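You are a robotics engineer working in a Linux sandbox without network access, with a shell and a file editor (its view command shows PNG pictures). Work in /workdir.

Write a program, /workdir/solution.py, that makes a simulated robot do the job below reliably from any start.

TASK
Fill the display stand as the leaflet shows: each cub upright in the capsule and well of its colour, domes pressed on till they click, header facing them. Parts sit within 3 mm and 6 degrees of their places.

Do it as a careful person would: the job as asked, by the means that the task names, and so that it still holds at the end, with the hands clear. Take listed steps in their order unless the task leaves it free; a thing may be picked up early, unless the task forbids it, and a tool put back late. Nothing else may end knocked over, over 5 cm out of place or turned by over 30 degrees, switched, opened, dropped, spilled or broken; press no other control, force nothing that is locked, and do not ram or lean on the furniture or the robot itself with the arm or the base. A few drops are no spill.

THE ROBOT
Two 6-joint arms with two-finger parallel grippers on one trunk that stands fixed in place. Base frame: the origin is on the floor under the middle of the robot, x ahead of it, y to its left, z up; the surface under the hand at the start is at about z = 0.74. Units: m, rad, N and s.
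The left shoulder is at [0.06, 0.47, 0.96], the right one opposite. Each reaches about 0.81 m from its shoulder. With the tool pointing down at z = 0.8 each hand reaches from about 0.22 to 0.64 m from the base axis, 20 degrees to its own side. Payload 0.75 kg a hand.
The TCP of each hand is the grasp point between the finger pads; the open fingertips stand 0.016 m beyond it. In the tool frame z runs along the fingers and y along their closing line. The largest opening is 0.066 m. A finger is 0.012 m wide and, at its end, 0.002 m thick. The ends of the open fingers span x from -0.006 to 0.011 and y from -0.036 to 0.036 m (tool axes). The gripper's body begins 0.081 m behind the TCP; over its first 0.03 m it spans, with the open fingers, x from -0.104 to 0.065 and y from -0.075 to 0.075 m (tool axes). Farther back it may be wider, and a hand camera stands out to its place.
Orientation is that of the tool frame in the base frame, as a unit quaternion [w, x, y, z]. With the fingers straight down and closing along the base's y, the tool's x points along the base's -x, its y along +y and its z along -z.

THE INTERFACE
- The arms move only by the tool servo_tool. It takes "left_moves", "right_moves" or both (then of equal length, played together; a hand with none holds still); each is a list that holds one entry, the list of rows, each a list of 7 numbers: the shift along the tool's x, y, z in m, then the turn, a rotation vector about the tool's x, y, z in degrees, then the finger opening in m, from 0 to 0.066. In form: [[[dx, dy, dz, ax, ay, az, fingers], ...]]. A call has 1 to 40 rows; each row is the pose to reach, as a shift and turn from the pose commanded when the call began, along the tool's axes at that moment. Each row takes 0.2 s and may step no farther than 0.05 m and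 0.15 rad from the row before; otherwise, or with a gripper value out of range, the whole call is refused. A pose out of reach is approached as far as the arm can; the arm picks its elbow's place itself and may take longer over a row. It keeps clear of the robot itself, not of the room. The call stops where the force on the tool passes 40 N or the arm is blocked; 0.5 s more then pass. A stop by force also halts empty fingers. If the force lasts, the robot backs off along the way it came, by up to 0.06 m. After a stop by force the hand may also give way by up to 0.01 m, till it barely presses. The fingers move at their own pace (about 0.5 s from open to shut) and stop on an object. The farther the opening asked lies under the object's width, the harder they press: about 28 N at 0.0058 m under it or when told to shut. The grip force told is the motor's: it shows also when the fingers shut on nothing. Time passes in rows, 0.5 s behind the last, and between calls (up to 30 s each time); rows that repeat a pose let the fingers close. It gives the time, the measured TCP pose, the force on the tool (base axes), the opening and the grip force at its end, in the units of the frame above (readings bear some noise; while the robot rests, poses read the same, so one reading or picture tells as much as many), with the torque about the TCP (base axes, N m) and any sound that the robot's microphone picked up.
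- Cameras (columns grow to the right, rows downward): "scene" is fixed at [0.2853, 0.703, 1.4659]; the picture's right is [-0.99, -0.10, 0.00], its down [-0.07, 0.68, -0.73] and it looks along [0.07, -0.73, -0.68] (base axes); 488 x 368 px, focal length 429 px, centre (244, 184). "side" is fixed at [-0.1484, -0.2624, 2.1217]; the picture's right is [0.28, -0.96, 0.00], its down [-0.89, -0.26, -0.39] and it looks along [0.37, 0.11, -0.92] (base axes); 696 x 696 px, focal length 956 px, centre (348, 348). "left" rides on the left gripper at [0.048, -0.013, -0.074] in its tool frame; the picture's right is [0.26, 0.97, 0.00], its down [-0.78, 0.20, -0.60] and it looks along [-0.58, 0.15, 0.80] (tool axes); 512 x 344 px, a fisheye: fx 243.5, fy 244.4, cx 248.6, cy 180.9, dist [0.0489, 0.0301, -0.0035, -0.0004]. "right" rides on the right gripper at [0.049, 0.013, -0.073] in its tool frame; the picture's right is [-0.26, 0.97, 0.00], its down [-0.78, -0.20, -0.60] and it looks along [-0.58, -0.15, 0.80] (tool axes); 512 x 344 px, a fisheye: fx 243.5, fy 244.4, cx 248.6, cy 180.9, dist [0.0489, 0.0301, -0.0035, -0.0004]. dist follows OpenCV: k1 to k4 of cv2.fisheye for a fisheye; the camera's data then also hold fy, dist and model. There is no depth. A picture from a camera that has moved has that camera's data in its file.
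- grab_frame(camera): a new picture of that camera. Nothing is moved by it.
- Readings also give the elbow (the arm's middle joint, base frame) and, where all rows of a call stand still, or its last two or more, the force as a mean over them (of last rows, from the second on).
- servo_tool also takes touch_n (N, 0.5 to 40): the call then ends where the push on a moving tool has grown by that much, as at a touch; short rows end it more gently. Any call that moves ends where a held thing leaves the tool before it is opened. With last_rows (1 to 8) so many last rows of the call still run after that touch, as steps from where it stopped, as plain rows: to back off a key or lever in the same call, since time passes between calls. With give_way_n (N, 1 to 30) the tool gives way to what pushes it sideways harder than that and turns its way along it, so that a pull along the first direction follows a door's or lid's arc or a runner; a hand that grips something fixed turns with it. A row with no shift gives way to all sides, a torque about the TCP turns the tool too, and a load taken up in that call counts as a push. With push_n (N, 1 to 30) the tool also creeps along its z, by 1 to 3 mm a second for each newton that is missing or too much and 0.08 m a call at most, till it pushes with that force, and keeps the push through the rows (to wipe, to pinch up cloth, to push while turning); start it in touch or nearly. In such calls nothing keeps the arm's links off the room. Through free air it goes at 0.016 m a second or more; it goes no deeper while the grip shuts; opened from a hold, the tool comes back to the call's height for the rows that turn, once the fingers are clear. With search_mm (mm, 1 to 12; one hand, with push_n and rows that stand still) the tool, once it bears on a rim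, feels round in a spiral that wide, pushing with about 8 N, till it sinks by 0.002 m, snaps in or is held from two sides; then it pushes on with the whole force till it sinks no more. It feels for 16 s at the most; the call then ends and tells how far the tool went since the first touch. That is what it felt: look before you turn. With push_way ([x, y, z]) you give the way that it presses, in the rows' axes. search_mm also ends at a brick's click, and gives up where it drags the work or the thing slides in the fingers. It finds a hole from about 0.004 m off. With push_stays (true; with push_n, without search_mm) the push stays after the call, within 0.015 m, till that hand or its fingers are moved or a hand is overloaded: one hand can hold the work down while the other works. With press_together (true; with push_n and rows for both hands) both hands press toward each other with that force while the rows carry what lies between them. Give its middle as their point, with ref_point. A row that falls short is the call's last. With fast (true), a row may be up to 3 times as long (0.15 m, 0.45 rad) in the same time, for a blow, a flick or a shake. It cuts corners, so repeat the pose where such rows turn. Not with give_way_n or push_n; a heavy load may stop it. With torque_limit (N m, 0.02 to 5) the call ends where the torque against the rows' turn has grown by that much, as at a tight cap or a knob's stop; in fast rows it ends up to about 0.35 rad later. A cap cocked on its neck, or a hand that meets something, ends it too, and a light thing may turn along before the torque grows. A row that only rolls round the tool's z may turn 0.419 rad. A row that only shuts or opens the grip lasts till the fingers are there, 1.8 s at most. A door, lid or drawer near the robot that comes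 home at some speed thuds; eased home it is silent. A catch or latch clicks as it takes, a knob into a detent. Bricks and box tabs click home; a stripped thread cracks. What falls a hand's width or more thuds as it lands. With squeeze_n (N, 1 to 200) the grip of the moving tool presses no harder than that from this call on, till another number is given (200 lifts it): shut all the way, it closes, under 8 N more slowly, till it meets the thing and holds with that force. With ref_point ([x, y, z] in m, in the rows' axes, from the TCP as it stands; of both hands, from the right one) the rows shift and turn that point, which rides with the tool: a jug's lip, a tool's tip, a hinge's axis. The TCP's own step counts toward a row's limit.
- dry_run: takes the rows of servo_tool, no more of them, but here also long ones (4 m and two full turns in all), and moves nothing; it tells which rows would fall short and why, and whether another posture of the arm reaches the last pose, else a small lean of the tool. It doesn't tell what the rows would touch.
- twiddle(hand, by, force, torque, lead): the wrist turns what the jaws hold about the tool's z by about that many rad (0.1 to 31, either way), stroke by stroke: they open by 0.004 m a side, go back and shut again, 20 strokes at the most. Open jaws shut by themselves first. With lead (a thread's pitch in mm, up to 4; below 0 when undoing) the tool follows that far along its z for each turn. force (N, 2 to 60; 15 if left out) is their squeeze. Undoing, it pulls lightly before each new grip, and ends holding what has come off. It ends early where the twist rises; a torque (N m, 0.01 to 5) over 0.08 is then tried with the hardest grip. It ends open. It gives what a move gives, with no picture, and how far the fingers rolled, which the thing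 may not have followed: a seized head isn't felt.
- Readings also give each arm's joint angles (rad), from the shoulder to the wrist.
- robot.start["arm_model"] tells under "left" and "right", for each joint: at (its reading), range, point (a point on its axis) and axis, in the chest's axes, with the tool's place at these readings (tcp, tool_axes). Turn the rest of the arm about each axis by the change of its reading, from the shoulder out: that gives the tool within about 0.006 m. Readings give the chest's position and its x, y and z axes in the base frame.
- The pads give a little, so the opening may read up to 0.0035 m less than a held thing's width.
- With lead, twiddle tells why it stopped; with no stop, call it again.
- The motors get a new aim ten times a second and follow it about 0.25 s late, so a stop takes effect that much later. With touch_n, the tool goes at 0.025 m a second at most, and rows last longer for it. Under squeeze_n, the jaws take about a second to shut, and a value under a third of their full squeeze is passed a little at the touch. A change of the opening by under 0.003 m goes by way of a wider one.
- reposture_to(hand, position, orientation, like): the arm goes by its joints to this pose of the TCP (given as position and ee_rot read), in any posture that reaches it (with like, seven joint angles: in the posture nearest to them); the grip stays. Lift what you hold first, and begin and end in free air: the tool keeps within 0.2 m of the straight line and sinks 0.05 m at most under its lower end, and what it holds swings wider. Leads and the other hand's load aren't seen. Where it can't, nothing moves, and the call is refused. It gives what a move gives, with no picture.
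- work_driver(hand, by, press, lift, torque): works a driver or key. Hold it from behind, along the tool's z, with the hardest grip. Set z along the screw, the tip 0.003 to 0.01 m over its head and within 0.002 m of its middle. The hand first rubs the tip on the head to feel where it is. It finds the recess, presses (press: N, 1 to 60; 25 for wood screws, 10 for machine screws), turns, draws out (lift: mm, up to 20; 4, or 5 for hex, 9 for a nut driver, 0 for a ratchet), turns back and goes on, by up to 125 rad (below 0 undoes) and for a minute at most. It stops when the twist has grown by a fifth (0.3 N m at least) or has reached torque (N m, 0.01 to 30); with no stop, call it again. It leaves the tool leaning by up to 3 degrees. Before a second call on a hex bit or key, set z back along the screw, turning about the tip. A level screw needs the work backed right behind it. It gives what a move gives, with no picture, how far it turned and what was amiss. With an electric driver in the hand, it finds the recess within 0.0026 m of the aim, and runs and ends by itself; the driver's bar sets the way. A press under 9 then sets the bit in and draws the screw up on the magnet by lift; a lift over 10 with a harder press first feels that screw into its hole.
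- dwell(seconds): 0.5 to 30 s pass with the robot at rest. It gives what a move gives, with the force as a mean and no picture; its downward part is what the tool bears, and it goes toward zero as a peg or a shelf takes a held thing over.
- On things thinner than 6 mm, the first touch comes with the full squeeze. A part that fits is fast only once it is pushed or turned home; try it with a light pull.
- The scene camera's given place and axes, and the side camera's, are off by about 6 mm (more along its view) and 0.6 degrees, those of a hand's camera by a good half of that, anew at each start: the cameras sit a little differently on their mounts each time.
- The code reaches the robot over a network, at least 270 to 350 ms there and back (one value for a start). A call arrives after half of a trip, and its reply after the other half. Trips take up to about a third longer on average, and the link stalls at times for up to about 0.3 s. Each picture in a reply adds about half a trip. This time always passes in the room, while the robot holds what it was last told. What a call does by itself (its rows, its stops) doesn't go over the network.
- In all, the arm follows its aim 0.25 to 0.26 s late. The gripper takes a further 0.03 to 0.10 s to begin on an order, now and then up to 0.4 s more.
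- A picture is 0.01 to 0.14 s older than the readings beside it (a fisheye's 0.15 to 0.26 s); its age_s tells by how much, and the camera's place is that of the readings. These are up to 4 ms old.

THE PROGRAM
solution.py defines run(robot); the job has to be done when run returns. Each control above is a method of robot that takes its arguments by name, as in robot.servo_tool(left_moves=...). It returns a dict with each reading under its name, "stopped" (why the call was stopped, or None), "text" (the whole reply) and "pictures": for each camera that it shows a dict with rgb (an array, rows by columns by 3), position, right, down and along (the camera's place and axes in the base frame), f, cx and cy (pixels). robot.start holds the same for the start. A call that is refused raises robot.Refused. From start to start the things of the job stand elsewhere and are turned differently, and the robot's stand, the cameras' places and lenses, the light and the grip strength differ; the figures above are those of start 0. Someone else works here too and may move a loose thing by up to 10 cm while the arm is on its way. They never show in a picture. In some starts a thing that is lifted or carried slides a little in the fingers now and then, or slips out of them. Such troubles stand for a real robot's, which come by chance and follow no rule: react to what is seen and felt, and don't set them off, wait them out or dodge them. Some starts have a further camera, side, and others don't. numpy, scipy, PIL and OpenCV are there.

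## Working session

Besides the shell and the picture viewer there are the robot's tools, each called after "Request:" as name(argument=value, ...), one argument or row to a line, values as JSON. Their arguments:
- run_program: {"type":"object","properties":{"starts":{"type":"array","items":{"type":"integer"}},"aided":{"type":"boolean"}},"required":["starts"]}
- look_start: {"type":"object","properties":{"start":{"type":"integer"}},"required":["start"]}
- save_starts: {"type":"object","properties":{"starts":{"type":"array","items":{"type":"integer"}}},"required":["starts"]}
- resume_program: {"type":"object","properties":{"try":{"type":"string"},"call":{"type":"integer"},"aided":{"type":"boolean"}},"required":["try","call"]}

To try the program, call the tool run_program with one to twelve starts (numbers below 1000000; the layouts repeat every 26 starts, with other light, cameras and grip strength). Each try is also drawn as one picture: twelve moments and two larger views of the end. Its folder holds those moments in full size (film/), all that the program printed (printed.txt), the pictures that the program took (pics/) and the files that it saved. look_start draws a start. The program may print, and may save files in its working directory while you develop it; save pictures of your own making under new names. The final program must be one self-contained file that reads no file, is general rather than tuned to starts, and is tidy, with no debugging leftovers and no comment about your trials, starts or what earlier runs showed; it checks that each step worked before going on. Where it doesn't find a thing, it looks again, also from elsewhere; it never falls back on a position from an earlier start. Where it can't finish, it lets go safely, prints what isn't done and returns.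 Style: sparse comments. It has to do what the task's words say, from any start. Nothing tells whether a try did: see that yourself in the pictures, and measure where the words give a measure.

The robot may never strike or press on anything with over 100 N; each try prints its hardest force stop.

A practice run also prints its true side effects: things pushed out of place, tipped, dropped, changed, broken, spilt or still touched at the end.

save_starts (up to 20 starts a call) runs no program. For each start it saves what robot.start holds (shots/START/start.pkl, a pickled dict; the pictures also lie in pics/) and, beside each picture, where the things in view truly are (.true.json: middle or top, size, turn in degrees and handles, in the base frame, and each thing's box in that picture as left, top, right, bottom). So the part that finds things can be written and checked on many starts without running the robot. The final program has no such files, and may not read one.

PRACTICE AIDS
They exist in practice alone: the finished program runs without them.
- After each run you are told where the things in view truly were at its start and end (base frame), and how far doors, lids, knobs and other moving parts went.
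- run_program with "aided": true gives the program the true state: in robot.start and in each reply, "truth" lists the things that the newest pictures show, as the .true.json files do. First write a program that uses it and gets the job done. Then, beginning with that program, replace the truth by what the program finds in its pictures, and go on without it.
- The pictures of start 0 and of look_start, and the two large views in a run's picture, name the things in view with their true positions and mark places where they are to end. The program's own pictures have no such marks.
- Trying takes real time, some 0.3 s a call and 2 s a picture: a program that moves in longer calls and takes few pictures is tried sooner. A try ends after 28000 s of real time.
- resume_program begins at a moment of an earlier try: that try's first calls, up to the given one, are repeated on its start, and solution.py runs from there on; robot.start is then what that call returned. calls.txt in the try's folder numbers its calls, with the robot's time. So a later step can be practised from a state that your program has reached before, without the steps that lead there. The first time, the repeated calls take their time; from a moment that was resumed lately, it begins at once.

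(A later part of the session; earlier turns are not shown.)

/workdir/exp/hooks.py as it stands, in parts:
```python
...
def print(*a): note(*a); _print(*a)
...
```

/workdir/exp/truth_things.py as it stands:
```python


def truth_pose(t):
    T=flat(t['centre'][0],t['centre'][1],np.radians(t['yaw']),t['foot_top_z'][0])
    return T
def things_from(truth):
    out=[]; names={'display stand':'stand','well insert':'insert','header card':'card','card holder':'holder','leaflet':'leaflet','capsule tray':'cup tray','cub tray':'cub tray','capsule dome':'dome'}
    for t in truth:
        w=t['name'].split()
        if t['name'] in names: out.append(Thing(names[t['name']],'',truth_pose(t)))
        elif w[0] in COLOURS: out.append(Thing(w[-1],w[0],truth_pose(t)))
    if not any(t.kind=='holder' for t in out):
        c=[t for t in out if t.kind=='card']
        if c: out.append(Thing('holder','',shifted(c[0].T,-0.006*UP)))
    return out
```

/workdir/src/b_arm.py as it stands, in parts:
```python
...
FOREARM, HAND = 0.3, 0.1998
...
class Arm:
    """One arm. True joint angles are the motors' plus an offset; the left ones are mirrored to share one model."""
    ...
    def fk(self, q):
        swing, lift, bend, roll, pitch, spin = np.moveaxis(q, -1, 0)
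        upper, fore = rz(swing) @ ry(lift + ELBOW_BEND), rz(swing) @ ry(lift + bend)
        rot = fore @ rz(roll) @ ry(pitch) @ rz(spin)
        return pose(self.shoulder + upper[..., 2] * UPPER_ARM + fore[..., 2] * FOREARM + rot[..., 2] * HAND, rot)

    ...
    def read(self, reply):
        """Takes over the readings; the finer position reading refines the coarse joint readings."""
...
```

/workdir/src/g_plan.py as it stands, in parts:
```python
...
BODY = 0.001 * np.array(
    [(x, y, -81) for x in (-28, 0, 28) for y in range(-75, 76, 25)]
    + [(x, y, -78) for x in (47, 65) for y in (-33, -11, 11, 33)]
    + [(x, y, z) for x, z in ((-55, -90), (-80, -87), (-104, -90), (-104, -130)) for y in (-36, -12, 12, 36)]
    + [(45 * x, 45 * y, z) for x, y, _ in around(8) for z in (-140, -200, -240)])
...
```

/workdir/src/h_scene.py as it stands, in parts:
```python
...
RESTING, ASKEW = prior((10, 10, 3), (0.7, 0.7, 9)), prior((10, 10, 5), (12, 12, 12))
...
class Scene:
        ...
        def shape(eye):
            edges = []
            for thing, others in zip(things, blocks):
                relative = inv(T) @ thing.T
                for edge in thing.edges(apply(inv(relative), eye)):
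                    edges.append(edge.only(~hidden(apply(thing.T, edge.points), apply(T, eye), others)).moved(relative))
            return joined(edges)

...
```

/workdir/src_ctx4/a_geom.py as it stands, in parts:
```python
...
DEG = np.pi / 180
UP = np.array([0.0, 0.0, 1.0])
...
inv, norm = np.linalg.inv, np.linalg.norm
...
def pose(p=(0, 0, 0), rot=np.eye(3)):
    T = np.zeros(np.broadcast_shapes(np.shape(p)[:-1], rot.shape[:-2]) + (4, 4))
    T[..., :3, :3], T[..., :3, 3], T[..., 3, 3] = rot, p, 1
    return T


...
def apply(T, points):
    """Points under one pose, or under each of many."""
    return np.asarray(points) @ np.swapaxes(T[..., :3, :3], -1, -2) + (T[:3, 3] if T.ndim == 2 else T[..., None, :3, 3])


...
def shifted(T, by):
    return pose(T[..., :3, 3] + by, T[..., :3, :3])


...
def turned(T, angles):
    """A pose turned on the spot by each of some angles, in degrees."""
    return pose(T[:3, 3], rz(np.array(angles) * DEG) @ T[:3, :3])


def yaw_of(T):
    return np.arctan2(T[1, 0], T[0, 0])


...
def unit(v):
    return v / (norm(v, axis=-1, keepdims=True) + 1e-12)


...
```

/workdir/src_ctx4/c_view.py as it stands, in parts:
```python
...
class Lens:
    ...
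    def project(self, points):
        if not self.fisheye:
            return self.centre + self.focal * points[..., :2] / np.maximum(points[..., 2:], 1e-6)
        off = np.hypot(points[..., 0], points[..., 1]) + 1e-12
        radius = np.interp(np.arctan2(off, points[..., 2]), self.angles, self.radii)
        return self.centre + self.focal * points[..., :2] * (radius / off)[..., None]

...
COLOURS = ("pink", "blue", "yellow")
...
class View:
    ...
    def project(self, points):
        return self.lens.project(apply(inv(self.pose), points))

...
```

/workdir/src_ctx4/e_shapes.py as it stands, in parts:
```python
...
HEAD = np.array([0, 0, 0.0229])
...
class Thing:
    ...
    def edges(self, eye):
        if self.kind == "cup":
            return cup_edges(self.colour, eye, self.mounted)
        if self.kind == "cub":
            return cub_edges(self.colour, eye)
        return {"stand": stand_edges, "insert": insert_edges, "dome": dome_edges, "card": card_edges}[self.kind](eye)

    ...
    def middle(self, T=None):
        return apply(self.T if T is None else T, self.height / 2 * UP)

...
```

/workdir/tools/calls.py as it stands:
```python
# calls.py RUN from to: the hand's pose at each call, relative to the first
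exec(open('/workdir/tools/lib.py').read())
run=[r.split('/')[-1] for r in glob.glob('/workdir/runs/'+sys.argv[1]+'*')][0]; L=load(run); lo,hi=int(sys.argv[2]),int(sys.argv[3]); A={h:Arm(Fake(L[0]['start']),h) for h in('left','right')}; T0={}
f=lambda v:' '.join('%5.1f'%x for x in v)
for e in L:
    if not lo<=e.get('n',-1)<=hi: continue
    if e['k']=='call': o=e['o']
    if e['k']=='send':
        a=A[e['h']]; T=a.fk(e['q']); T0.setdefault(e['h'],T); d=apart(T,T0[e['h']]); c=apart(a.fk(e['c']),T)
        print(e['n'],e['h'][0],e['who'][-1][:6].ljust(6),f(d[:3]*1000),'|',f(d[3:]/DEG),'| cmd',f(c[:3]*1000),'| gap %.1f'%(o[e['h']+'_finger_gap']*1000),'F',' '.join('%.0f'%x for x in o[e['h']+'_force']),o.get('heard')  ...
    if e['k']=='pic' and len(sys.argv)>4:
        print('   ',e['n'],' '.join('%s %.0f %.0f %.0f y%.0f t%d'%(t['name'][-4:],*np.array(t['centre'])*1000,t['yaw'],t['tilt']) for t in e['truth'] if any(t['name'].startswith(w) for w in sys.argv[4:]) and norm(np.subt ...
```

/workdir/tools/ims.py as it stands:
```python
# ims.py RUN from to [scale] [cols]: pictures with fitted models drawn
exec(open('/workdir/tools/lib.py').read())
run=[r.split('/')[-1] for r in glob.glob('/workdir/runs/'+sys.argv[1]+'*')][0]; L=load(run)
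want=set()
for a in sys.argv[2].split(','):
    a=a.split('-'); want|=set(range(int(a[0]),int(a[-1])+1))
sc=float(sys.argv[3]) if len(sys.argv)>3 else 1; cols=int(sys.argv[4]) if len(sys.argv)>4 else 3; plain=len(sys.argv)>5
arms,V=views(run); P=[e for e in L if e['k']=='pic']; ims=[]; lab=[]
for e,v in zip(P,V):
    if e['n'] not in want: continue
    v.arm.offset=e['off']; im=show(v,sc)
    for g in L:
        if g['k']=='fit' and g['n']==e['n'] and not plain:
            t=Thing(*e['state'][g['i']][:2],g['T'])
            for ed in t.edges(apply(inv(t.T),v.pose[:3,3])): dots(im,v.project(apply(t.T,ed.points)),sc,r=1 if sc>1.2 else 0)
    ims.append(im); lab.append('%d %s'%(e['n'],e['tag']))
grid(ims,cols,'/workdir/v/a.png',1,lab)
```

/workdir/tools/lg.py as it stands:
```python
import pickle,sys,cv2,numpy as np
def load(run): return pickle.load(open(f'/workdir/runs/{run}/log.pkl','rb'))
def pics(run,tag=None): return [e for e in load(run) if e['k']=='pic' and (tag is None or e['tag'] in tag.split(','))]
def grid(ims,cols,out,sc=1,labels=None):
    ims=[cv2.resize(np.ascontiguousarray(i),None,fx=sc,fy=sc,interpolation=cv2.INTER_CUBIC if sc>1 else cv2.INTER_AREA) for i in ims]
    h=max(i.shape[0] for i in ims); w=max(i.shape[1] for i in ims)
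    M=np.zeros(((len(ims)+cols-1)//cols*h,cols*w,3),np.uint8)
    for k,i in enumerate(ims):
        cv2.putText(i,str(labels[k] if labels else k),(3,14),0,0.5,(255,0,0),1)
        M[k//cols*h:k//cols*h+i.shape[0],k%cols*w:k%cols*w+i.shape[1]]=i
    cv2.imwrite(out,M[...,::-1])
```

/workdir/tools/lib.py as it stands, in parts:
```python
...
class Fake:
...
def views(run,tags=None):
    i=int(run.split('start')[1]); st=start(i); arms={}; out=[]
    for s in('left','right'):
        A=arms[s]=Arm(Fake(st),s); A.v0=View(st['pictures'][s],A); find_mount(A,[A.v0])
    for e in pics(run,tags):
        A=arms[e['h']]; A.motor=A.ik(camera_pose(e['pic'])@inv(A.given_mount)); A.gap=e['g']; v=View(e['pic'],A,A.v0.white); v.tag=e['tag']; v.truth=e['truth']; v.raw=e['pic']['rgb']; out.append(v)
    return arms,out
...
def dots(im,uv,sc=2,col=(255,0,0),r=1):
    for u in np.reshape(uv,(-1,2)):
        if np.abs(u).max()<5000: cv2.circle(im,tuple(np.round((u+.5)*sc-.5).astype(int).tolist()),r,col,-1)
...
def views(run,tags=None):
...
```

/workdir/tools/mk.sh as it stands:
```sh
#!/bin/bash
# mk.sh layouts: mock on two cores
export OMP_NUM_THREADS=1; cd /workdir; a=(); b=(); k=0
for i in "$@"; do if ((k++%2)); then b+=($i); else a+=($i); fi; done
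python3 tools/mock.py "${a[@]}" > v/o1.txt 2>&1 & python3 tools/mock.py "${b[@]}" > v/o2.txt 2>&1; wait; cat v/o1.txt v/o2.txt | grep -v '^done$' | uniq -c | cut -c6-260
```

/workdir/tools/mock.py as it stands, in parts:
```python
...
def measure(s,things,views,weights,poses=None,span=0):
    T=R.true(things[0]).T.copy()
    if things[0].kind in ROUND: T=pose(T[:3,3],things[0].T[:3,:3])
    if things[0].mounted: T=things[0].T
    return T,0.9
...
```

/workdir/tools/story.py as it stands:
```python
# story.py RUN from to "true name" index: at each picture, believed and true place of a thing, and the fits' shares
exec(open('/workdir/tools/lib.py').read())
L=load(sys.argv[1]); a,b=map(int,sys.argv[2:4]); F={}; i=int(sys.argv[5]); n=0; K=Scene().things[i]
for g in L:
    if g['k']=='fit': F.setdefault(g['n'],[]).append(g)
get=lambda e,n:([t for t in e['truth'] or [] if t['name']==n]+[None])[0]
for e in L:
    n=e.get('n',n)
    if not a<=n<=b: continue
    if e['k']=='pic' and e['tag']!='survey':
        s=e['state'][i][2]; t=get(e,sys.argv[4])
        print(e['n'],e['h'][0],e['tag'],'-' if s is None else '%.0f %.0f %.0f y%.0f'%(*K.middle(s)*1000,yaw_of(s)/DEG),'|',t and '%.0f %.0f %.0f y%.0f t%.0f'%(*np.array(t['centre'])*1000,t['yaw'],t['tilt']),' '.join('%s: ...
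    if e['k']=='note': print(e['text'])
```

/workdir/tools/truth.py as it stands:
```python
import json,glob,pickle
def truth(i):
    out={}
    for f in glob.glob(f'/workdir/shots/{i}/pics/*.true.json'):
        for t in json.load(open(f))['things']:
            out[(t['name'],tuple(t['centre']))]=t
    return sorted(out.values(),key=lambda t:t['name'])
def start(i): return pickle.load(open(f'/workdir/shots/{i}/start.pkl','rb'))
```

View /workdir/v/a.png

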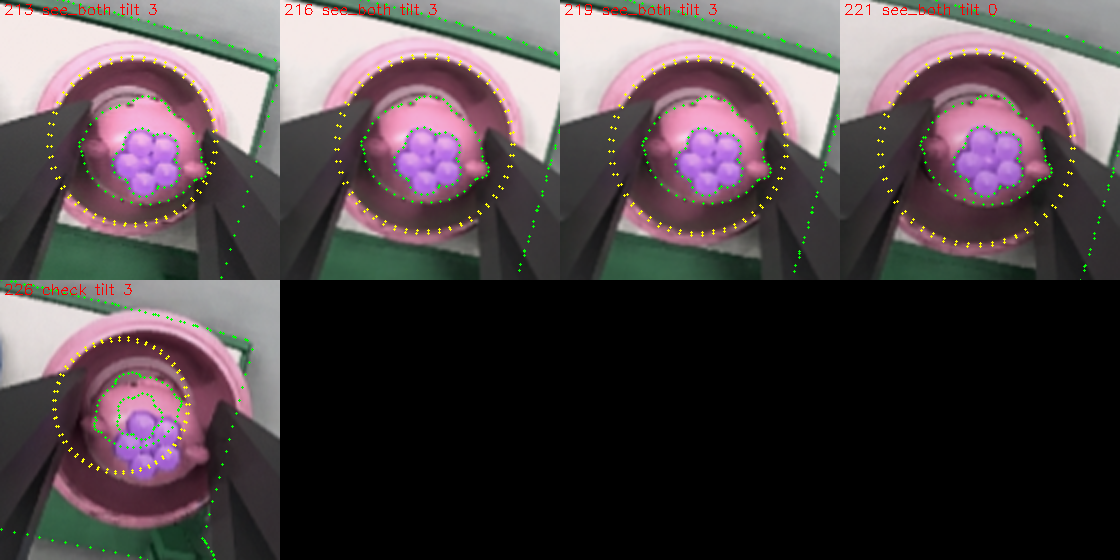

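```bash
cd /workdir && export OMP_NUM_THREADS=1 && cat tools/mock.py tools/mock_more.py; python tools/calls.py 028_start0 330 356 2>&1 | cut -c1-150
```

```text
# mock.py layouts...: runs the job on a perfect kinematic robot with true poses in place of pictures
exec(open('/workdir/tools/lib.py').read())
exec(open('/workdir/exp/truth_things.py').read())
import time,traceback,os,copy
def note(*a): pass
class Refused(Exception): pass
def full_truth(i):
    T=truth(i); names={t['name'] for t in T}
    for f in glob.glob('/workdir/runs/*_start*/log.pkl'):
        r=f.split('/')[-2]
        if int(r[:3])>=12 and int(r.split('start')[1])%26==i%26 and not {'leaflet','cub tray','capsule tray'}<=names:
            for t in alltruth(r):
                if t['name'] not in names: T.append(t); names.add(t['name'])
    return T
class Mock:
    Refused=Refused
    def __init__(s,i):
        s.start=start(i); s.arms={h:Arm(s,h) for h in('left','right')}; s.gap={h:OPEN for h in s.arms}; s.held={h:None for h in s.arms}; s.n=0; s.rows=0; s.worst={}
        f='/workdir/v/truth%d.pkl'%i
        if not os.path.exists(f): pickle.dump(full_truth(i),open(f,'wb'))
        s.tt=pickle.load(open(f,'rb')); s.world=things_from(s.tt)
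        for t in s.world:
            if t.kind=='cub' and [u for u in s.tt if u['name']==str(t)][0]['tilt']>45: t.T=t.resting(rz(yaw_of(t.T))@rx(-83*DEG),TABLE)
    def grab_frame(s,camera): s.n+=1; return {'pictures':{camera:None}}
    def servo_tool(s,**k):
        s.n+=1; text=''; heard=None
        for h,a in s.arms.items():
            if h+'_moves' not in k: continue
            rows=np.array(k[h+'_moves'][0]); T0=a.command; s.rows+=len(rows)
            d=np.diff(np.r_[np.zeros((1,7)),rows],axis=0)
            assert len(rows)<=40 and norm(d[:,:3],axis=1).max()<=.05 and norm(d[:,3:6],axis=1).max()<=8.6
            for r in rows:
                a.command=T0@twist(np.r_[r[:3],r[3:6]*DEG]); a.motor=a.ik(a.command)
                if norm((a.fk(a.motor)-a.command)[:3,3])>.004: text='out of reach'
                s.worst['slack']=min(s.worst.get('slack',9),float(a.slack(a.command)))
                if s.held[h]: s.held[h][0].T=a.command@s.held[h][1]
            if text: a.command=a.fk(a.motor)
            o=rows[-1,6]
            if s.held[h] and o>s.gap[h]:
                t=s.held[h][0]; s.held[h]=None; t.T=shifted(t.T,(0.003 if t.T[2,3]>TABLE+.002 else TABLE-t.T[2,3])*UP)
            if not s.held[h]:
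                s.gap[h]=o
                for t in s.world:
                    if t.kind in PINCH and o==0:
                        p=apply(inv(t.T)@a.command,(0.003,0,0.012))-PINCH[t.kind][0]*UP
                        if t.kind in('card','insert'): p[0]=0
                        if norm(p)<.008: s.held={k:None if v and v[0] is t else v for k,v in s.held.items()}; s.held[h]=(t,squared(inv(a.command)@t.T) if t.kind=='card' else inv(a.command)@t.T); s.gap[h]=PINCH[t.kind][2]-.001; break
            if s.held[h] and s.held[h][0].kind=='dome' and any(c.kind=='cup' and norm((c.T-s.held[h][0].T)[:3,3])<.018 for c in s.world): heard='snap'
        o={'stopped':None,'text':text,'heard':heard}
        for h,a in s.arms.items():
            o.update({h+'_joint angles':np.insert(a.motor*a.mirror,2,0),h+'_position':a.fk(a.motor)[:3,3],h+'_finger_gap':s.gap[h],h+'_force':[0,0,0]})
        return o
    def true(s,th):
        same=[t for t in s.world if t.kind==th.kind and t.colour in('',th.colour)]
        if th.T is None:
            same=[t for t in same if not any(o.kind==th.kind and o.T is not None and norm((o.T-t.T)[:2,3])<.01 for o in s.job.scene.things)]
            return same[0] if same else None
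        return min(same,key=lambda t:norm((t.T-th.T)[:3,3]))
class DummyView:
    def __init__(s,p,arm=None,white=None): s.white=None; s.arm=arm; s.pose=arm.tcp@arm.mount
View=DummyView; find_mount=lambda *a:None; calibrate=lambda *a:None; Chart=lambda v:v
Arm.band=property(lambda s:np.full(6,1e-5))
Arm.command_for=lambda s,w,rot:pose(s.command[:3]@s.tip-rot@s.tip[:3]+w,rot)
def find(s,chart,things,near=None):
    for t in things: t.T=None
    for t in things:
        w=R.true(t); t.T=None if w is None else w.T.copy()
Scene.error_of=lambda s,t,v:np.zeros(4)
Scene.see_against_display=lambda s,t,v,w:(setattr(t,'T',R.true(t).T.copy()),True)[1]
def measure(s,things,views,weights,poses=None,span=0):
    T=R.true(things[0]).T.copy()
    if things[0].kind in ROUND: T=pose(T[:3,3],things[0].T[:3,:3])
    if things[0].mounted: T=things[0].T
    return T,0.9
Scene.find=find; Scene.measure=measure
_init=Job.__init__
def init(s,r): r.job=s; _init(s,r)
Job.__init__=init
_nl=Planner.next_leg
def nl(s,t,*a):
    leg=_nl(s,t,*a); R.legs.append('%s%s%s%.0f'%(t.colour[:1],t.kind[:3],leg.arm.side[0].upper(),leg.cost)); R.__dict__.setdefault('notes',[]).extend(['%.0f/%.0f'%(np.degrees(np.arctan2(-leg.hold[2,0],-leg.hold[2,2])),np.degrees(np.arcsin(abs(leg.hold[0,1]))))]*(t.kind=='cub'))
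    if leg.cost>10 and os.environ.get('WHY'):
        pick,place=(s.ends(t,T,s.blocks(t,T)) for T in (t.T,a[0])); H=t.T@leg.hold; bl=s.blocks(t,t.T)
        near=sorted((room_beside(t.middle(),o.blocks()).min(),str(o)) for o in s.things if o is not t and o.T is not None)[:2]
        print('  %s at %s pick %.0f place %.0f | lean %.0f slack %.2f strain %.0f fing %.0f body %.0f'%(t,t.middle().round(3),pick.min(),place.min(),np.degrees(np.arctan2(-leg.hold[2,0],-leg.hold[2,2])),leg.arm.slack(shifted(H,.054*UP)),straining(leg.arm,shifted(H,.054*UP)),crowding(H[None],fingers(PINCH[t.kind][3]),bl)[0],crowding(H[None],BODY,bl)[0]),' '.join('%s %.0f'%(n,d*1000) for d,n in near))
    return leg
Planner.next_leg=nl
if os.path.exists('/workdir/tools/mock_more.py'): exec(open('/workdir/tools/mock_more.py').read())
for i in [int(a) for a in sys.argv[1:]]:
    R=Mock(i); R.legs=[]; t=time.time()
    try: (globals().get('run') or work)(R)
    except Exception: print('\n'.join(l for l in traceback.format_exc().split('\n') if not l.startswith('    '))[-300:])
    print(i,'n',R.n,'slack %.2f'%R.worst['slack'],' '.join(l for l in R.legs if not l[-1] in '0123' or l[-2].isdigit()),'legs',len(R.legs),'%.0fs'%(time.time()-t),*R.__dict__.get('notes',[]))
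_push=Job.push
def push(s,arm,thing,shift):
    w=R.true(thing); _push(s,arm,thing,shift); w.T=shifted(w.T,shift); R.legs.append('push%s%.0f9'%(arm.side[0],1000*norm(shift)))
Job.push=push
_take=Job.take
def take(s,arm,thing):
    _take(s,arm,thing)
    if not s.gripping(arm): print('miss',thing,R.true(thing).T[:3,3],thing.T[:3,3],arm.tcp[:3,3],arm.gap,R.held[arm.side] and str(R.held[arm.side][0]))
Job.take=take
_rel=Job.release
def rel(s,arm):
    t=arm.held; w=R.held[arm.side][0]; _rel(s,arm)
    if os.environ.get('REL'): print('rel',t,arm.side,t.T[:3,3],w,w.T[:3,3],R.held[arm.side] and str(R.held[arm.side][0]))
Job.release=rel
331 r follow   0.0   0.0   0.0 |   0.0   0.0   0.0 | cmd  -1.9  -2.6   0.7 | gap 25.3 F 6 -0 2  
333 l follow   0.0   0.0   0.0 |   0.0   0.0   0.0 | cmd   1.3  -0.7  -3.3 | gap 40.4 F -4 4 4  
335 l follow   1.1  -4.2   5.3 |   0.8  -0.9 -13.8 | cmd  -2.9   5.0  -3.7 | gap 40.4 F 1 -0 2  
338 l follow  -3.3  -3.0  37.5 | -118.7 -50.6  82.2 | cmd   0.0  -0.0   0.0 | gap 40.4 F -2 2 6  
339 l grip    -3.2  -3.2  37.5 | -118.7 -50.5  82.2 | cmd  -0.1   0.2  -0.0 | gap 40.4 F -1 3 6  
340 l nudge   -2.2  -5.8  55.1 | -119.2 -50.1  81.9 | cmd  -1.1   2.8   2.4 | gap 40.4 F 0 -4 -9  
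341 l follow  -3.6  -2.8  38.1 | -119.1 -49.8  81.7 | cmd   0.0  -0.0   0.0 | gap 40.4 F -2 3 6  
342 l grip    -3.5  -3.0  38.0 | -119.1 -49.8  81.6 | cmd  -0.1   0.2   0.1 | gap 40.4 F -2 2 6  
343 l nudge   -1.8  -5.3  54.0 | -119.4 -50.3  81.5 | cmd  -1.8   2.5   4.1 | gap 40.4 F 1 -2 -9  
344 l follow  -3.8   0.9  38.4 | -118.3 -51.0  82.1 | cmd   0.0   0.0   0.0 | gap 40.4 F -2 4 7  
345 l grip    -3.8   0.8  38.1 | -118.4 -51.0  82.1 | cmd   0.0   0.1   0.3 | gap 40.4 F -1 3 7  
346 l nudge   -2.3  -2.6  56.2 | -118.9 -51.0  81.8 | cmd  -1.5   3.5   2.2 | gap 40.4 F 2 -4 -9  
347 l follow  -5.1  -1.8  46.2 | -129.3 -37.0  79.8 | cmd   0.0  -0.0   0.0 | gap 40.4 F -2 3 5  
348 l grip    -5.0  -1.9  46.1 | -129.3 -36.9  79.8 | cmd  -0.1   0.1   0.1 | gap 40.4 F -2 3 5  
349 l nudge   -4.8  -1.4  63.4 | -129.3 -37.5  80.1 | cmd  -0.3  -0.4   2.8 | gap 40.4 F 2 -3 -10  
350 l follow  -7.3   3.7  43.9 | -128.1 -37.4  80.1 | cmd   0.0  -0.0  -0.0 | gap 40.4 F -2 3 7  
351 l grip    -7.2   3.4  43.6 | -128.1 -37.4  80.0 | cmd  -0.1   0.3   0.3 | gap 40.4 F -2 1 6  
352 l nudge   -5.9   2.7  59.3 | -128.5 -38.0  80.1 | cmd  -1.4   1.0   4.6 | gap 40.4 F 1 1 -8  
353 l follow  -4.8  -0.9  44.0 | -128.8 -37.9  80.3 | cmd   0.0   0.0   0.0 | gap 40.4 F 0 3 7  
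354 l grip    -4.7  -1.1  44.0 | -128.9 -37.9  80.3 | cmd  -0.1   0.2  -0.0 | gap 40.4 F 0 4 7  
355 l nudge   -4.2  -2.4  60.9 | -129.3 -37.7  80.2 | cmd  -0.6   1.5   3.1 | gap 40.4 F 2 -2 -10  
356 l follow  -5.1   1.5  25.5 | -123.6 -40.2  88.4 | cmd  -0.0   0.0   0.0 | gap 40.4 F -2 2 6  
```

```bash
cd /workdir && export OMP_NUM_THREADS=1 && python tools/calls.py 028_start20 427 456 "header" 2>&1 | cut -c1-170; python tools/story.py 028_start20 426 500 "header card" 11; python tools/ims.py 028_start20 428-456 1 3
```

```text
427 r follow   0.0   0.0   0.0 |   0.0   0.0   0.0 | cmd  -2.1  -2.1   1.0 | gap 64.2 F 7 -0 2  
428 l follow   0.0   0.0   0.0 |   0.0   0.0   0.0 | cmd   3.7  -2.2   0.8 | gap 65.7 F -12 5 -1  
    429 card 646 246 801 y-112 t2
430 l follow  99.7 -16.7 -18.8 | -21.9  13.7  81.1 | cmd   2.7   5.0   2.0 | gap 28.6 F -13 4 -1  
431 l steer  101.9 -12.8 -46.3 | -22.2  12.3  81.5 | cmd   0.6   7.0  -4.3 | gap 29.2 F 2 -1 3  
    432 card 646 246 801 y-112 t2
433 l steer  103.1 -11.6 -61.9 | -22.2  12.2  81.7 | cmd  -0.4   7.3  -4.4 | gap 29.2 F 4 -1 4  
434 l grip   102.7 -11.0 -63.2 | -22.2  12.3  81.7 | cmd  -0.0   6.7  -3.1 | gap 6.1 F 13 -4 8  
435 l steer   98.8  -9.4 -58.2 | -20.5  13.1  82.2 | cmd   5.8   3.9   9.7 | gap 1.8 F -24 8 -4  
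436 l steer  102.0  -9.9 -23.8 | -21.5  12.5  81.6 | cmd   6.4  -0.1  32.1 | gap 1.7 F 1 -1 -11  
437 l follow  25.2  -7.7   2.6 |   4.5  14.7  -0.6 | cmd  -1.5  -1.8  11.2 | gap 66.0 F 19 -7 1  
    438 card 678 234 801 y-113 t0
439 l follow -14.2 -106.1 -12.9 |   3.0  -0.6  50.4 | cmd  -2.7   1.0  -5.1 | gap 66.0 F -1 1 2  
    440 card 678 234 801 y-113 t0
441 l follow  65.9  74.6 -15.4 |  -4.7  -2.2 -51.2 | cmd   2.4   4.6   2.4 | gap 66.0 F -18 0 -2  
    442 card 678 234 801 y-113 t0
443 l follow -302.4 201.9 114.4 |   2.4  23.4  17.3 | cmd  -2.2   1.4   1.1 | gap 66.0 F 6 0 4  
444 r follow 231.4 568.8 -111.0 |  16.6 -44.5  39.2 | cmd  -2.0   4.2   2.9 | gap 64.2 F -9 -17 1  
    445 
447 r follow 254.7 559.2 -119.5 |  35.8  21.7 -110.5 | cmd  -0.0  -0.0   0.0 | gap 30.3 F -6 -5 1  
448 r grip   254.9 559.2 -119.2 |  35.9  21.7 -110.5 | cmd  -0.2  -0.0  -0.3 | gap 30.3 F -6 -4 2  
449 r nudge  252.7 556.9 -114.4 |  35.0  21.5 -110.6 | cmd   0.0   0.0  -0.0 | gap 30.3 F -2 -3 -1  
450 r follow 261.5 564.1 -146.7 |  36.9  22.7 -111.0 | cmd  -0.4  -0.6  -8.5 | gap 30.3 F -4 -3 3  
451 r steer  263.1 565.7 -176.7 |  36.6  22.5 -110.6 | cmd  -3.7   1.0 -10.3 | gap 30.3 F -4 -4 2  
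    452 
453 r steer  262.3 565.0 -195.5 |  36.0  22.4 -110.7 | cmd  -1.5   1.5  -4.0 | gap 30.3 F -9 -9 0  
454 r steer  262.4 565.0 -195.3 |  36.1  22.4 -110.7 | cmd   0.0   0.0  -0.0 | gap 30.3 F -7 -9 0  
455 r grip   261.3 563.5 -208.4 |  35.6  22.1 -110.9 | cmd   1.1   1.5  13.1 | gap 0.0 F 16 16 -4  
456 r steer  261.4 563.7 -192.4 |  35.6  22.1 -110.7 | cmd   0.2   1.7  12.1 | gap 0.0 F 14 13 -4  
426 r check 650 240 801 y-114 | 646 246 801 y-112 t2 sta:0.87 cup:0.94 cub:0.78
placed yellow dome [ 0.5  1.2  1.6 -1.4]
429 l face_card 650 240 801 y-114 | 646 246 801 y-112 t2 car:0.89
432 l pick 653 241 800 y-114 | 646 246 801 y-112 t2 
the card is not in the left hand
438 l look_around 668 235 802 y-114 | 678 234 801 y-113 t0 
440 l look_around 668 235 802 y-114 | 678 234 801 y-113 t0 
442 l look_around 668 235 802 y-114 | 678 234 801 y-113 t0 
445 r face_card 686 231 801 y-116 | 678 234 801 y-113 t0 car:0.90
452 r pick 687 225 802 y-114 | 678 234 801 y-113 t0 
the card is not in the right hand
460 l look_around 625 253 803 y-115 | 678 234 801 y-113 t0 
462 l look_around 625 253 803 y-115 | 678 234 801 y-113 t0 
464 l look_around 625 253 803 y-115 | 678 234 801 y-113 t0 
467 r face_card 683 228 801 y-114 | 678 234 801 y-113 t0 car:0.93
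471 r pick 684 225 803 y-115 | 678 234 801 y-113 t0 
the card is not in the right hand
479 l look_around 623 253 804 y-115 | 678 234 801 y-113 t0 
481 l look_around 623 253 804 y-115 | 678 234 801 y-113 t0 
483 l look_around 623 253 804 y-115 | 678 234 801 y-113 t0 
486 r face_card 683 228 801 y-114 | 678 234 801 y-113 t0 car:0.93
490 r pick 685 225 803 y-115 | 678 234 801 y-113 t0 
the card is not in the right hand
499 l look_around 627 252 804 y-116 | 678 234 801 y-113 t0 
```

View /workdir/v/a.png

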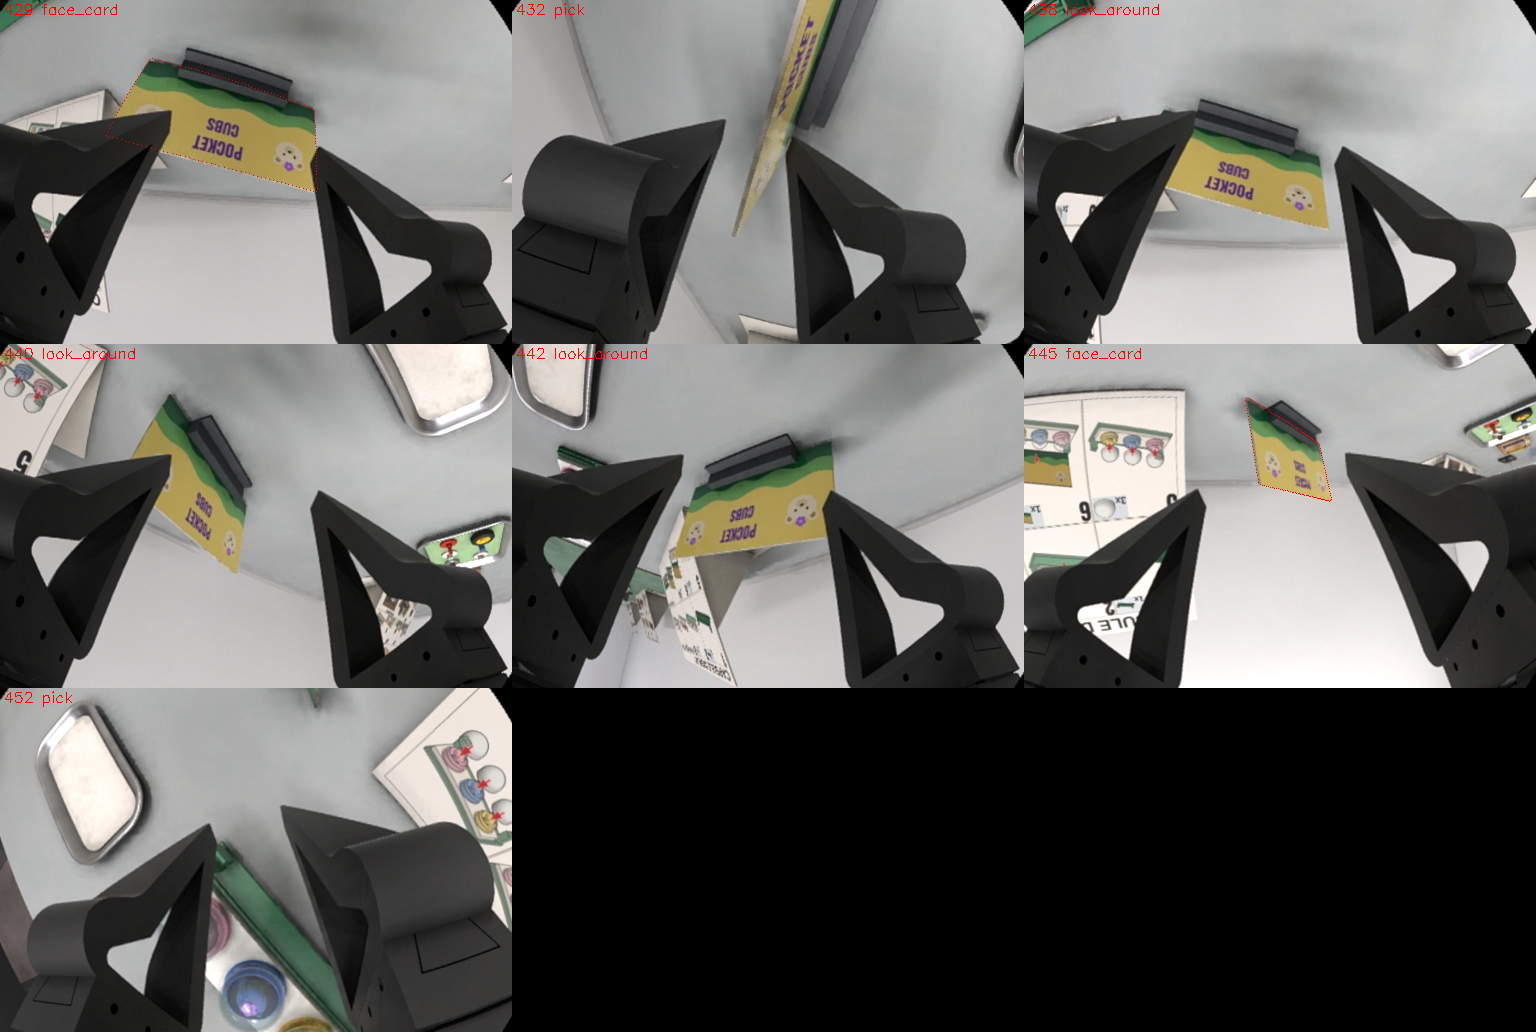

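```bash
cd /workdir && export OMP_NUM_THREADS=1 && WHY=1 tools/mk.sh 0 22; python - <<'E'
exec(open('/workdir/tools/lib.py').read())
L=load('028_start0')
for e in L:
    if e['k']=='call' and e['n'] in(338,341,347,356,365,375,393): print(e['n'],e['o']['left_joint angles'],e['o']['text'].split('\n')[0][:100],[l for l in e['o']['text'].split('\n') if 'reach' in l])
print(L[0]['start']['arm_model']['left']['range'])
print([e['off']/DEG for e in L if e['k']=='pic' and e['h']=='left'][-1])
E
python tools/story.py 028_start0 329 348 "yellow cub" 7;python tools/story.py 028_start22 308 318 "yellow cub" 7
```

```text
 1   yellow cub at [0.379 0.318 0.749] pick 131 place 0 | lean 53 slack 0.06 strain 1 fing 125 body 0 cub tray 42 holder 169
 1 0 n 399 slack -0.07 bcubL4 ycubL145 legs 14 68s -22/0 -22/0 -22/0 -22/0 53/80 -30/0
 1   yellow cub at [0.764 0.267 0.758] pick 9 place 1 | lean 45 slack -0.03 strain 3 fing 0 body 4 holder 124 card 146
 1   card at [0.615 0.273 0.801] pick 0 place 0 | lean 20 slack -0.00 strain 2 fing 0 body 0 holder -24 cub tray 68
 1 22 n 420 slack -0.06 insR6 ycupR6 pcubL5 bcubL5 ycubL24 ycubL4 ydomR8 ydomL4 carL18 legs 15 89s -38/80 -38/80 45/90 -38/90
338 [1.121, 0.658, 0.0, 2.457, -1.742, 1.463, 2.285] time: 797.5 ["left hand out of reach, approached as far as the arm can: row 31 (row 31: the arm would meet the robot's body; short by 0.012 m and 0.0 rad)"]
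341 [1.119, 0.658, 0.0, 2.466, -1.756, 1.468, 2.297] time: 809.5 ["left hand out of reach, approached as far as the arm can: row 38 (row 38: the arm would meet the robot's body; short by 0.008 m and 0.0 rad)"]
347 [1.087, 0.658, 0.0, 2.571, -1.946, 1.538, 2.552] time: 838.4 ["left hand out of reach, approached as far as the arm can: row 39 (row 39: the arm would meet the robot's body; short by 0.018 m and 0.0 rad)"]
356 [1.093, 0.649, 0.0, 2.531, -1.864, 1.407, 2.491] time: 879.3 ["left hand out of reach, approached as far as the arm can: row 38 (row 38: the arm would meet the robot's body; short by 0.012 m and 0.0 rad)"]
365 [1.117, -0.401, 0.0, 2.241, -0.049, 1.403, -0.874] time: 921.6 []
375 [1.079, 0.668, 0.0, 2.571, -1.948, 1.538, -0.588] time: 972.6 ["left hand out of reach, approached as far as the arm can: row 38 (row 38: the arm would meet the robot's body; short by 0.003 m and 0.0 rad)"]
393 [1.098, -0.443, 0.0, 2.25, -0.01, 1.307, -0.321] time: 1057.5 []
[[-3.05433, 3.05433], [-1.81514, 1.22173], [0.0, 0.0], [0.03491, 3.10669], [-3.05433, 3.05433], [-1.8326, 2.19911], [-3.05433, 3.05433]]
[ 0.657 -0.612  0.936 -0.052  1.184  0.482]
329 r check 372 324 751 y180 | 379 318 750 y78 t83 sta:0.76 cup:0.91 cub:0.77
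placed blue cub [ 0.5 -0.5  0.9  1.4]
334 l approach 372 324 751 y180 | 379 318 750 y78 t83 cub:0.38 cub:0.58
336 l approach 370 322 754 y-102 | 379 318 750 y78 t83 cub:0.59 cub:0.61
the left arm was stopped on its way
308 l check 767 267 758 y0 | 764 267 758 y-110 t0 sta:0.84 cup:0.94 cub:0.78
placed blue cub [ 0.9  0.9  0.5 -3.6]
311 l approach 767 267 758 y0 | 764 267 758 y-110 t0 cub:0.42 cub:0.39 cub:0.46
313 l look_around 767 267 758 y0 | 764 267 758 y-110 t0 
315 l look_around 767 267 758 y0 | 764 267 758 y-110 t0 
317 l look_around 767 267 758 y0 | 764 267 758 y-110 t0 
on.py", line 1906, in logged
  File "solution.py", line 1854, in run
  File "solution.py", line 1828, in mount
  File "solution.py", line 1811, in fetch
  File "solution.py", line 1604, in approach
  File "solution.py", line 1532, in search_for
  File "solution.py", line 1262, in find
  File "solution.py", line 1245, in free_cells
TypeError: can't multiply sequence by non-int of type 'numpy.bool'
```

```bash
cd /workdir && export OMP_NUM_THREADS=1 && python tools/ims.py 028_start22 311,313,315 1 3; cp v/a.png v/b.png; python tools/zoom.py 028_start22 311-317 "yellow cub" 50 3 4; python - <<'E'
import cv2,numpy as np
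a=cv2.imread('/workdir/v/a.png');b=cv2.imread('/workdir/v/b.png')
w=max(a.shape[1],b.shape[1]); p=lambda x:np.pad(x,((0,0),(0,w-x.shape[1]),(0,0)))
cv2.imwrite('/workdir/v/a.png',np.r_[p(b),p(a)])
E
python - <<'E'
exec(open('/workdir/tools/lib.py').read())
import re
# all body-limit messages so far
for d in sorted(glob.glob('/workdir/runs/02[4-8]*')):
    run=d.split('/')[-1]
    try: L=load(run)
    except Exception: continue
    A={h:Arm(Fake(L[0]['start']),h) for h in('left','right')}; k=0
    for e in L:
        if e['k']=='call' and 'meet the robot' in e['o']['text'] and k<3:
            h='left' if 'left hand out' in e['o']['text'] else 'right'; a=A[h]; a.read(e['o']); T=a.fk(a.motor); k+=1
            wrist=T[:3,3]-HAND*T[:3,2]; P=apply(T,BODY)
            print(run,e['n'],h,e['who'][-2:],'tcp',T[:3,3],'wrist',wrist,'minx',P[P[:,0].argmin()],a.motor)
E
```

```text
028_start0 338 left ['travel', 'follow'] tcp [0.355 0.31  0.84 ] wrist [0.164 0.255 0.861] minx [0.113 0.288 0.867] [-1.12   0.658  2.458  1.741  1.463 -2.285]
028_start0 341 left ['travel', 'follow'] tcp [0.355 0.31  0.841] wrist [0.163 0.258 0.861] minx [0.113 0.279 0.835] [-1.119  0.658  2.467  1.756  1.468 -2.297]
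028_start0 344 left ['travel', 'follow'] tcp [0.355 0.314 0.841] wrist [0.164 0.258 0.862] minx [0.113 0.291 0.868] [-1.115  0.655  2.468  1.742  1.465 -2.286]
028_start25 43 right ['steer', 'steer'] tcp [0.199 0.013 0.804] wrist [0.305 0.003 0.972] minx [ 0.182 -0.018  0.905] [1.092 0.86  1.19  0.532 1.358 1.019]
028_start25 44 right ['steer', 'steer'] tcp [0.199 0.012 0.803] wrist [0.305 0.003 0.972] minx [ 0.182 -0.018  0.904] [1.092 0.86  1.19  0.532 1.358 1.019]
028_start25 46 right ['steer', 'steer'] tcp [0.198 0.012 0.803] wrist [0.305 0.003 0.972] minx [ 0.182 -0.018  0.904] [1.093 0.861 1.191 0.532 1.358 1.019]
```

View /workdir/v/a.png

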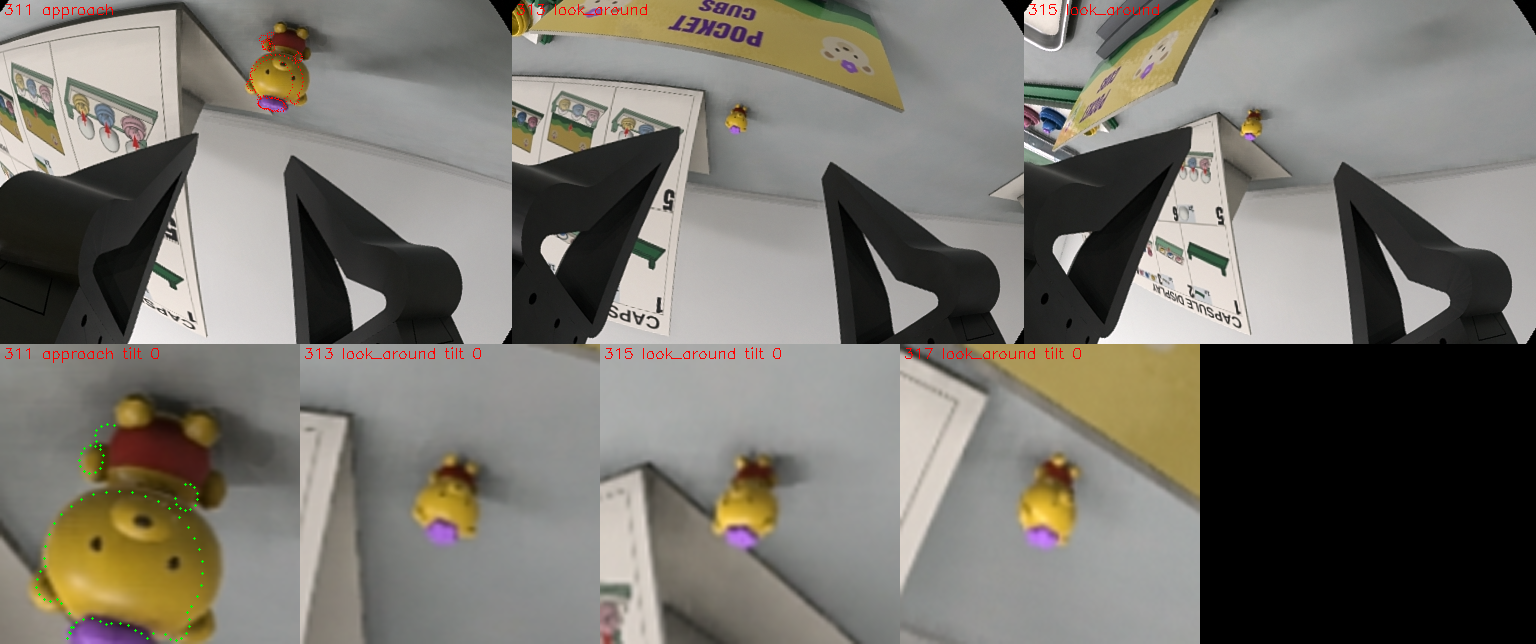

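```bash
cd /workdir && export OMP_NUM_THREADS=1 && cat > tools/refit.py <<'E'
exec(open('/workdir/tools/lib.py').read())
def setup(run,n):
    L=load(run); arms,V=views(run); P=[e for e in L if e['k']=='pic']
    e,v=[(e,v) for e,v in zip(P,V) if e['n']==n][0]; v.arm.offset=e['off']; S=Scene()
    for t,s in zip(S.things,e['state']): t.T,t.mounted=s[2],bool(s[3])
    return S,v,e
E
python - <<'E'
exec(open('/workdir/tools/refit.py').read())
S,v,e=setup('028_start22',311); c=S.cubs[2]; T0=c.T; print(v.pose[:3,3],T0[:3,3])
ims=[]
for dz in(-.008,-.004,0,.004,.008,.012):
    T,sh=S.measure([c],v,RESTING,turned(shifted(T0,dz*UP),range(0,360,15)),0.018); print(dz,T[:3,3],yaw_of(T)/DEG,sh)
    cc=v.project(c.middle(T)); h=60; sc=3
    im=cv2.resize(cv2.getRectSubPix(np.clip(v.rgb*170,0,255).astype(np.uint8),(2*h,2*h),tuple(cc.tolist())),None,fx=sc,fy=sc,interpolation=cv2.INTER_CUBIC)
    for ed in c.edges(apply(inv(T),v.pose[:3,3])): dots(im,v.project(apply(T,ed.points))-cc+h-.5,sc,r=1,col=(0,255,0))
    ims.append(im)
grid(ims,3,'/workdir/v/a.png',1,['']*6)
E
```

```text
[0.675 0.3   0.803] [0.767 0.267 0.74 ]
-0.008 [0.779 0.262 0.734] 16.336289235117658 0.22774319987023225
-0.004 [0.788 0.254 0.736] 25.27561356814392 0.32912918059490454
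0 [0.77  0.264 0.744] 57.56252726316033 0.42930101620653566
0.004 [0.763 0.267 0.746] 72.52770555459358 0.5089519456032738
0.008 [0.763 0.267 0.746] 71.23843030960991 0.5182411518207393
0.012 [0.762 0.267 0.746] 69.33610496602606 0.49101653287224706
```

View /workdir/v/a.png

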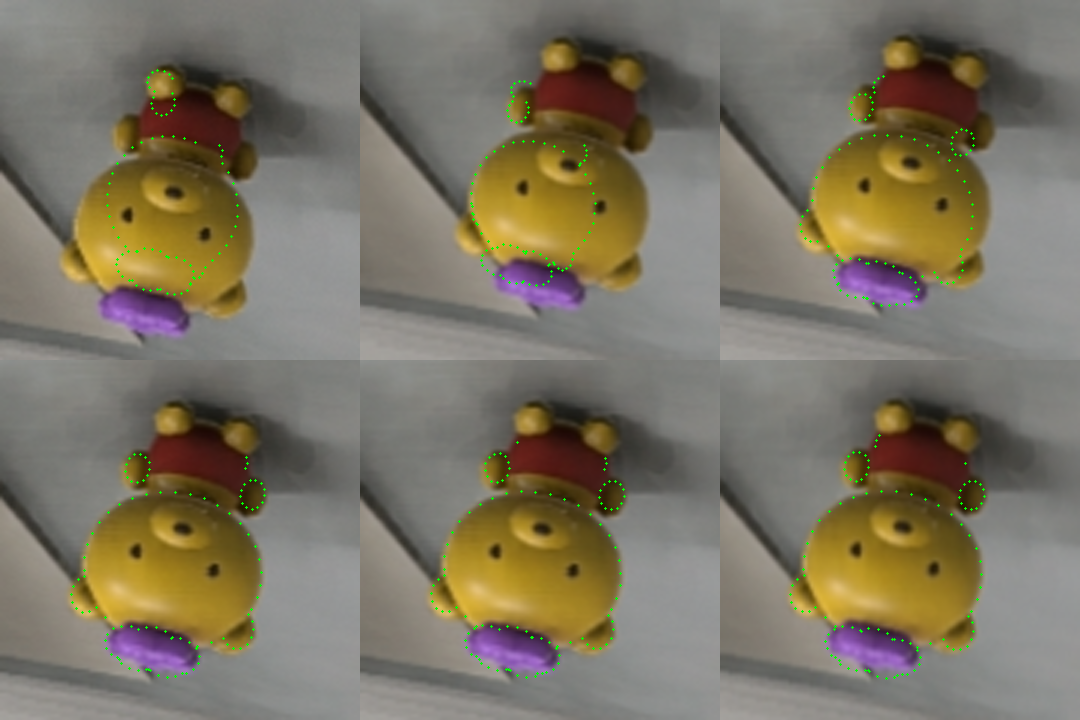

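```bash
cd /workdir && export OMP_NUM_THREADS=1 && cat > v/cubfit.py <<'E'
exec(open('/workdir/tools/refit.py').read())
import os
f='/workdir/v/cubviews.pkl'
if not os.path.exists(f):
    out=[]
    for d in sorted(glob.glob('/workdir/runs/02[6-8]*')):
        run=d.split('/')[-1]
        try: L=load(run)
        except Exception: continue
        arms,V=views(run); P=[e for e in L if e['k']=='pic']; k=0
        for e,v in zip(P,V):
            if e['tag'] not in('approach','pick','set_down'): continue
            G=[g for g in L if g['k']=='fit' and g['n']==e['n'] and 5<=g['i']<=7]
            if not G: continue
            g=max(G,key=lambda g:g['share']); v.arm.offset=e['off']; T=g['T']; col=COLOURS[g['i']-5]
            t=[t for t in e['truth'] if t['name']==col+' cub']
            if not t: continue
            t=t[0]; eye=apply(inv(T),v.pose[:3,3])-HEAD; el=np.degrees(np.arcsin(unit(eye)[2]))
            out.append(dict(run=run,n=e['n'],tag=e['tag'],col=col,T=T,share=g['share'],el=el,t=t,pose=v.pose.copy(),rgb=v.rgb.astype(np.float16),lens=v.lens,fingers=v.fingers,held=e['held']))
    pickle.dump(out,open(f,'wb'))
D=pickle.load(open(f,'rb'))
if __name__=='__main__':
    print(len(D))
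    for d in sorted(D,key=lambda d:d['el'])[:32]: print(d['run'],d['n'],d['tag'],d['col'],'el %.0f share %.2f yaw %.0f true %.0f t%d'%(d['el'],d['share'],yaw_of(d['T'])/DEG,d['t']['yaw'],d['t']['tilt']))
E
python v/cubfit.py
```

```text
182
028_start0 336 approach yellow el -8 share 0.61 yaw 79 true 78 t83
027_start22 660 approach yellow el -1 share 0.66 yaw 112 true 113 t93
027_start22 644 set_down yellow el 5 share 0.49 yaw 139 true 138 t5
027_start22 642 pick yellow el 7 share 0.52 yaw -109 true -110 t1
028_start0 334 approach yellow el 10 share 0.58 yaw -102 true 78 t83
028_start9 200 pick pink el 14 share 0.70 yaw -164 true -162 t0
028_start9 202 set_down pink el 15 share 0.70 yaw -102 true -98 t3
028_start22 311 approach yellow el 17 share 0.46 yaw 46 true -110 t0
027_start22 636 pick yellow el 28 share 0.51 yaw -107 true -110 t0
028_start9 192 pick pink el 28 share 0.76 yaw -164 true -162 t0
027_start22 630 approach yellow el 32 share 0.55 yaw 73 true -110 t0
028_start9 188 approach pink el 35 share 0.75 yaw -163 true -162 t0
028_start25 228 approach pink el 36 share 0.36 yaw -112 true -177 t2
027_start22 634 approach yellow el 38 share 0.62 yaw -109 true -110 t0
027_start22 632 approach yellow el 39 share 0.63 yaw -111 true -110 t0
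028_start9 190 approach pink el 40 share 0.80 yaw -165 true -162 t0
027_start22 663 approach yellow el 55 share 0.84 yaw 113 true 113 t93
027_start8 263 pick blue el 63 share 0.71 yaw 106 true 107 t0
027_start8 255 pick blue el 66 share 0.66 yaw 106 true 106 t0
027_start22 652 approach yellow el 66 share 0.22 yaw 139 true 113 t93
027_start8 290 approach yellow el 66 share 0.66 yaw 52 true 52 t0
027_start22 665 pick yellow el 68 share 0.75 yaw 114 true 113 t93
027_start8 253 approach blue el 71 share 0.72 yaw 105 true 106 t0
027_start16 384 pick yellow el 72 share 0.68 yaw 77 true 78 t2
027_start16 373 approach yellow el 73 share 0.68 yaw 77 true 77 t0
027_start16 378 pick yellow el 73 share 0.69 yaw 77 true 77 t0
027_start23 331 pick yellow el 74 share 0.69 yaw 92 true 93 t3
027_start23 304 pick yellow el 74 share 0.67 yaw -16 true -16 t2
027_start23 298 pick yellow el 75 share 0.65 yaw -15 true -15 t0
027_start23 325 pick yellow el 76 share 0.61 yaw 92 true 93 t0
027_start0 228 approach blue el 77 share 0.77 yaw 168 true 168 t0
027_start16 276 pick pink el 77 share 0.81 yaw -154 true -154 t1
```

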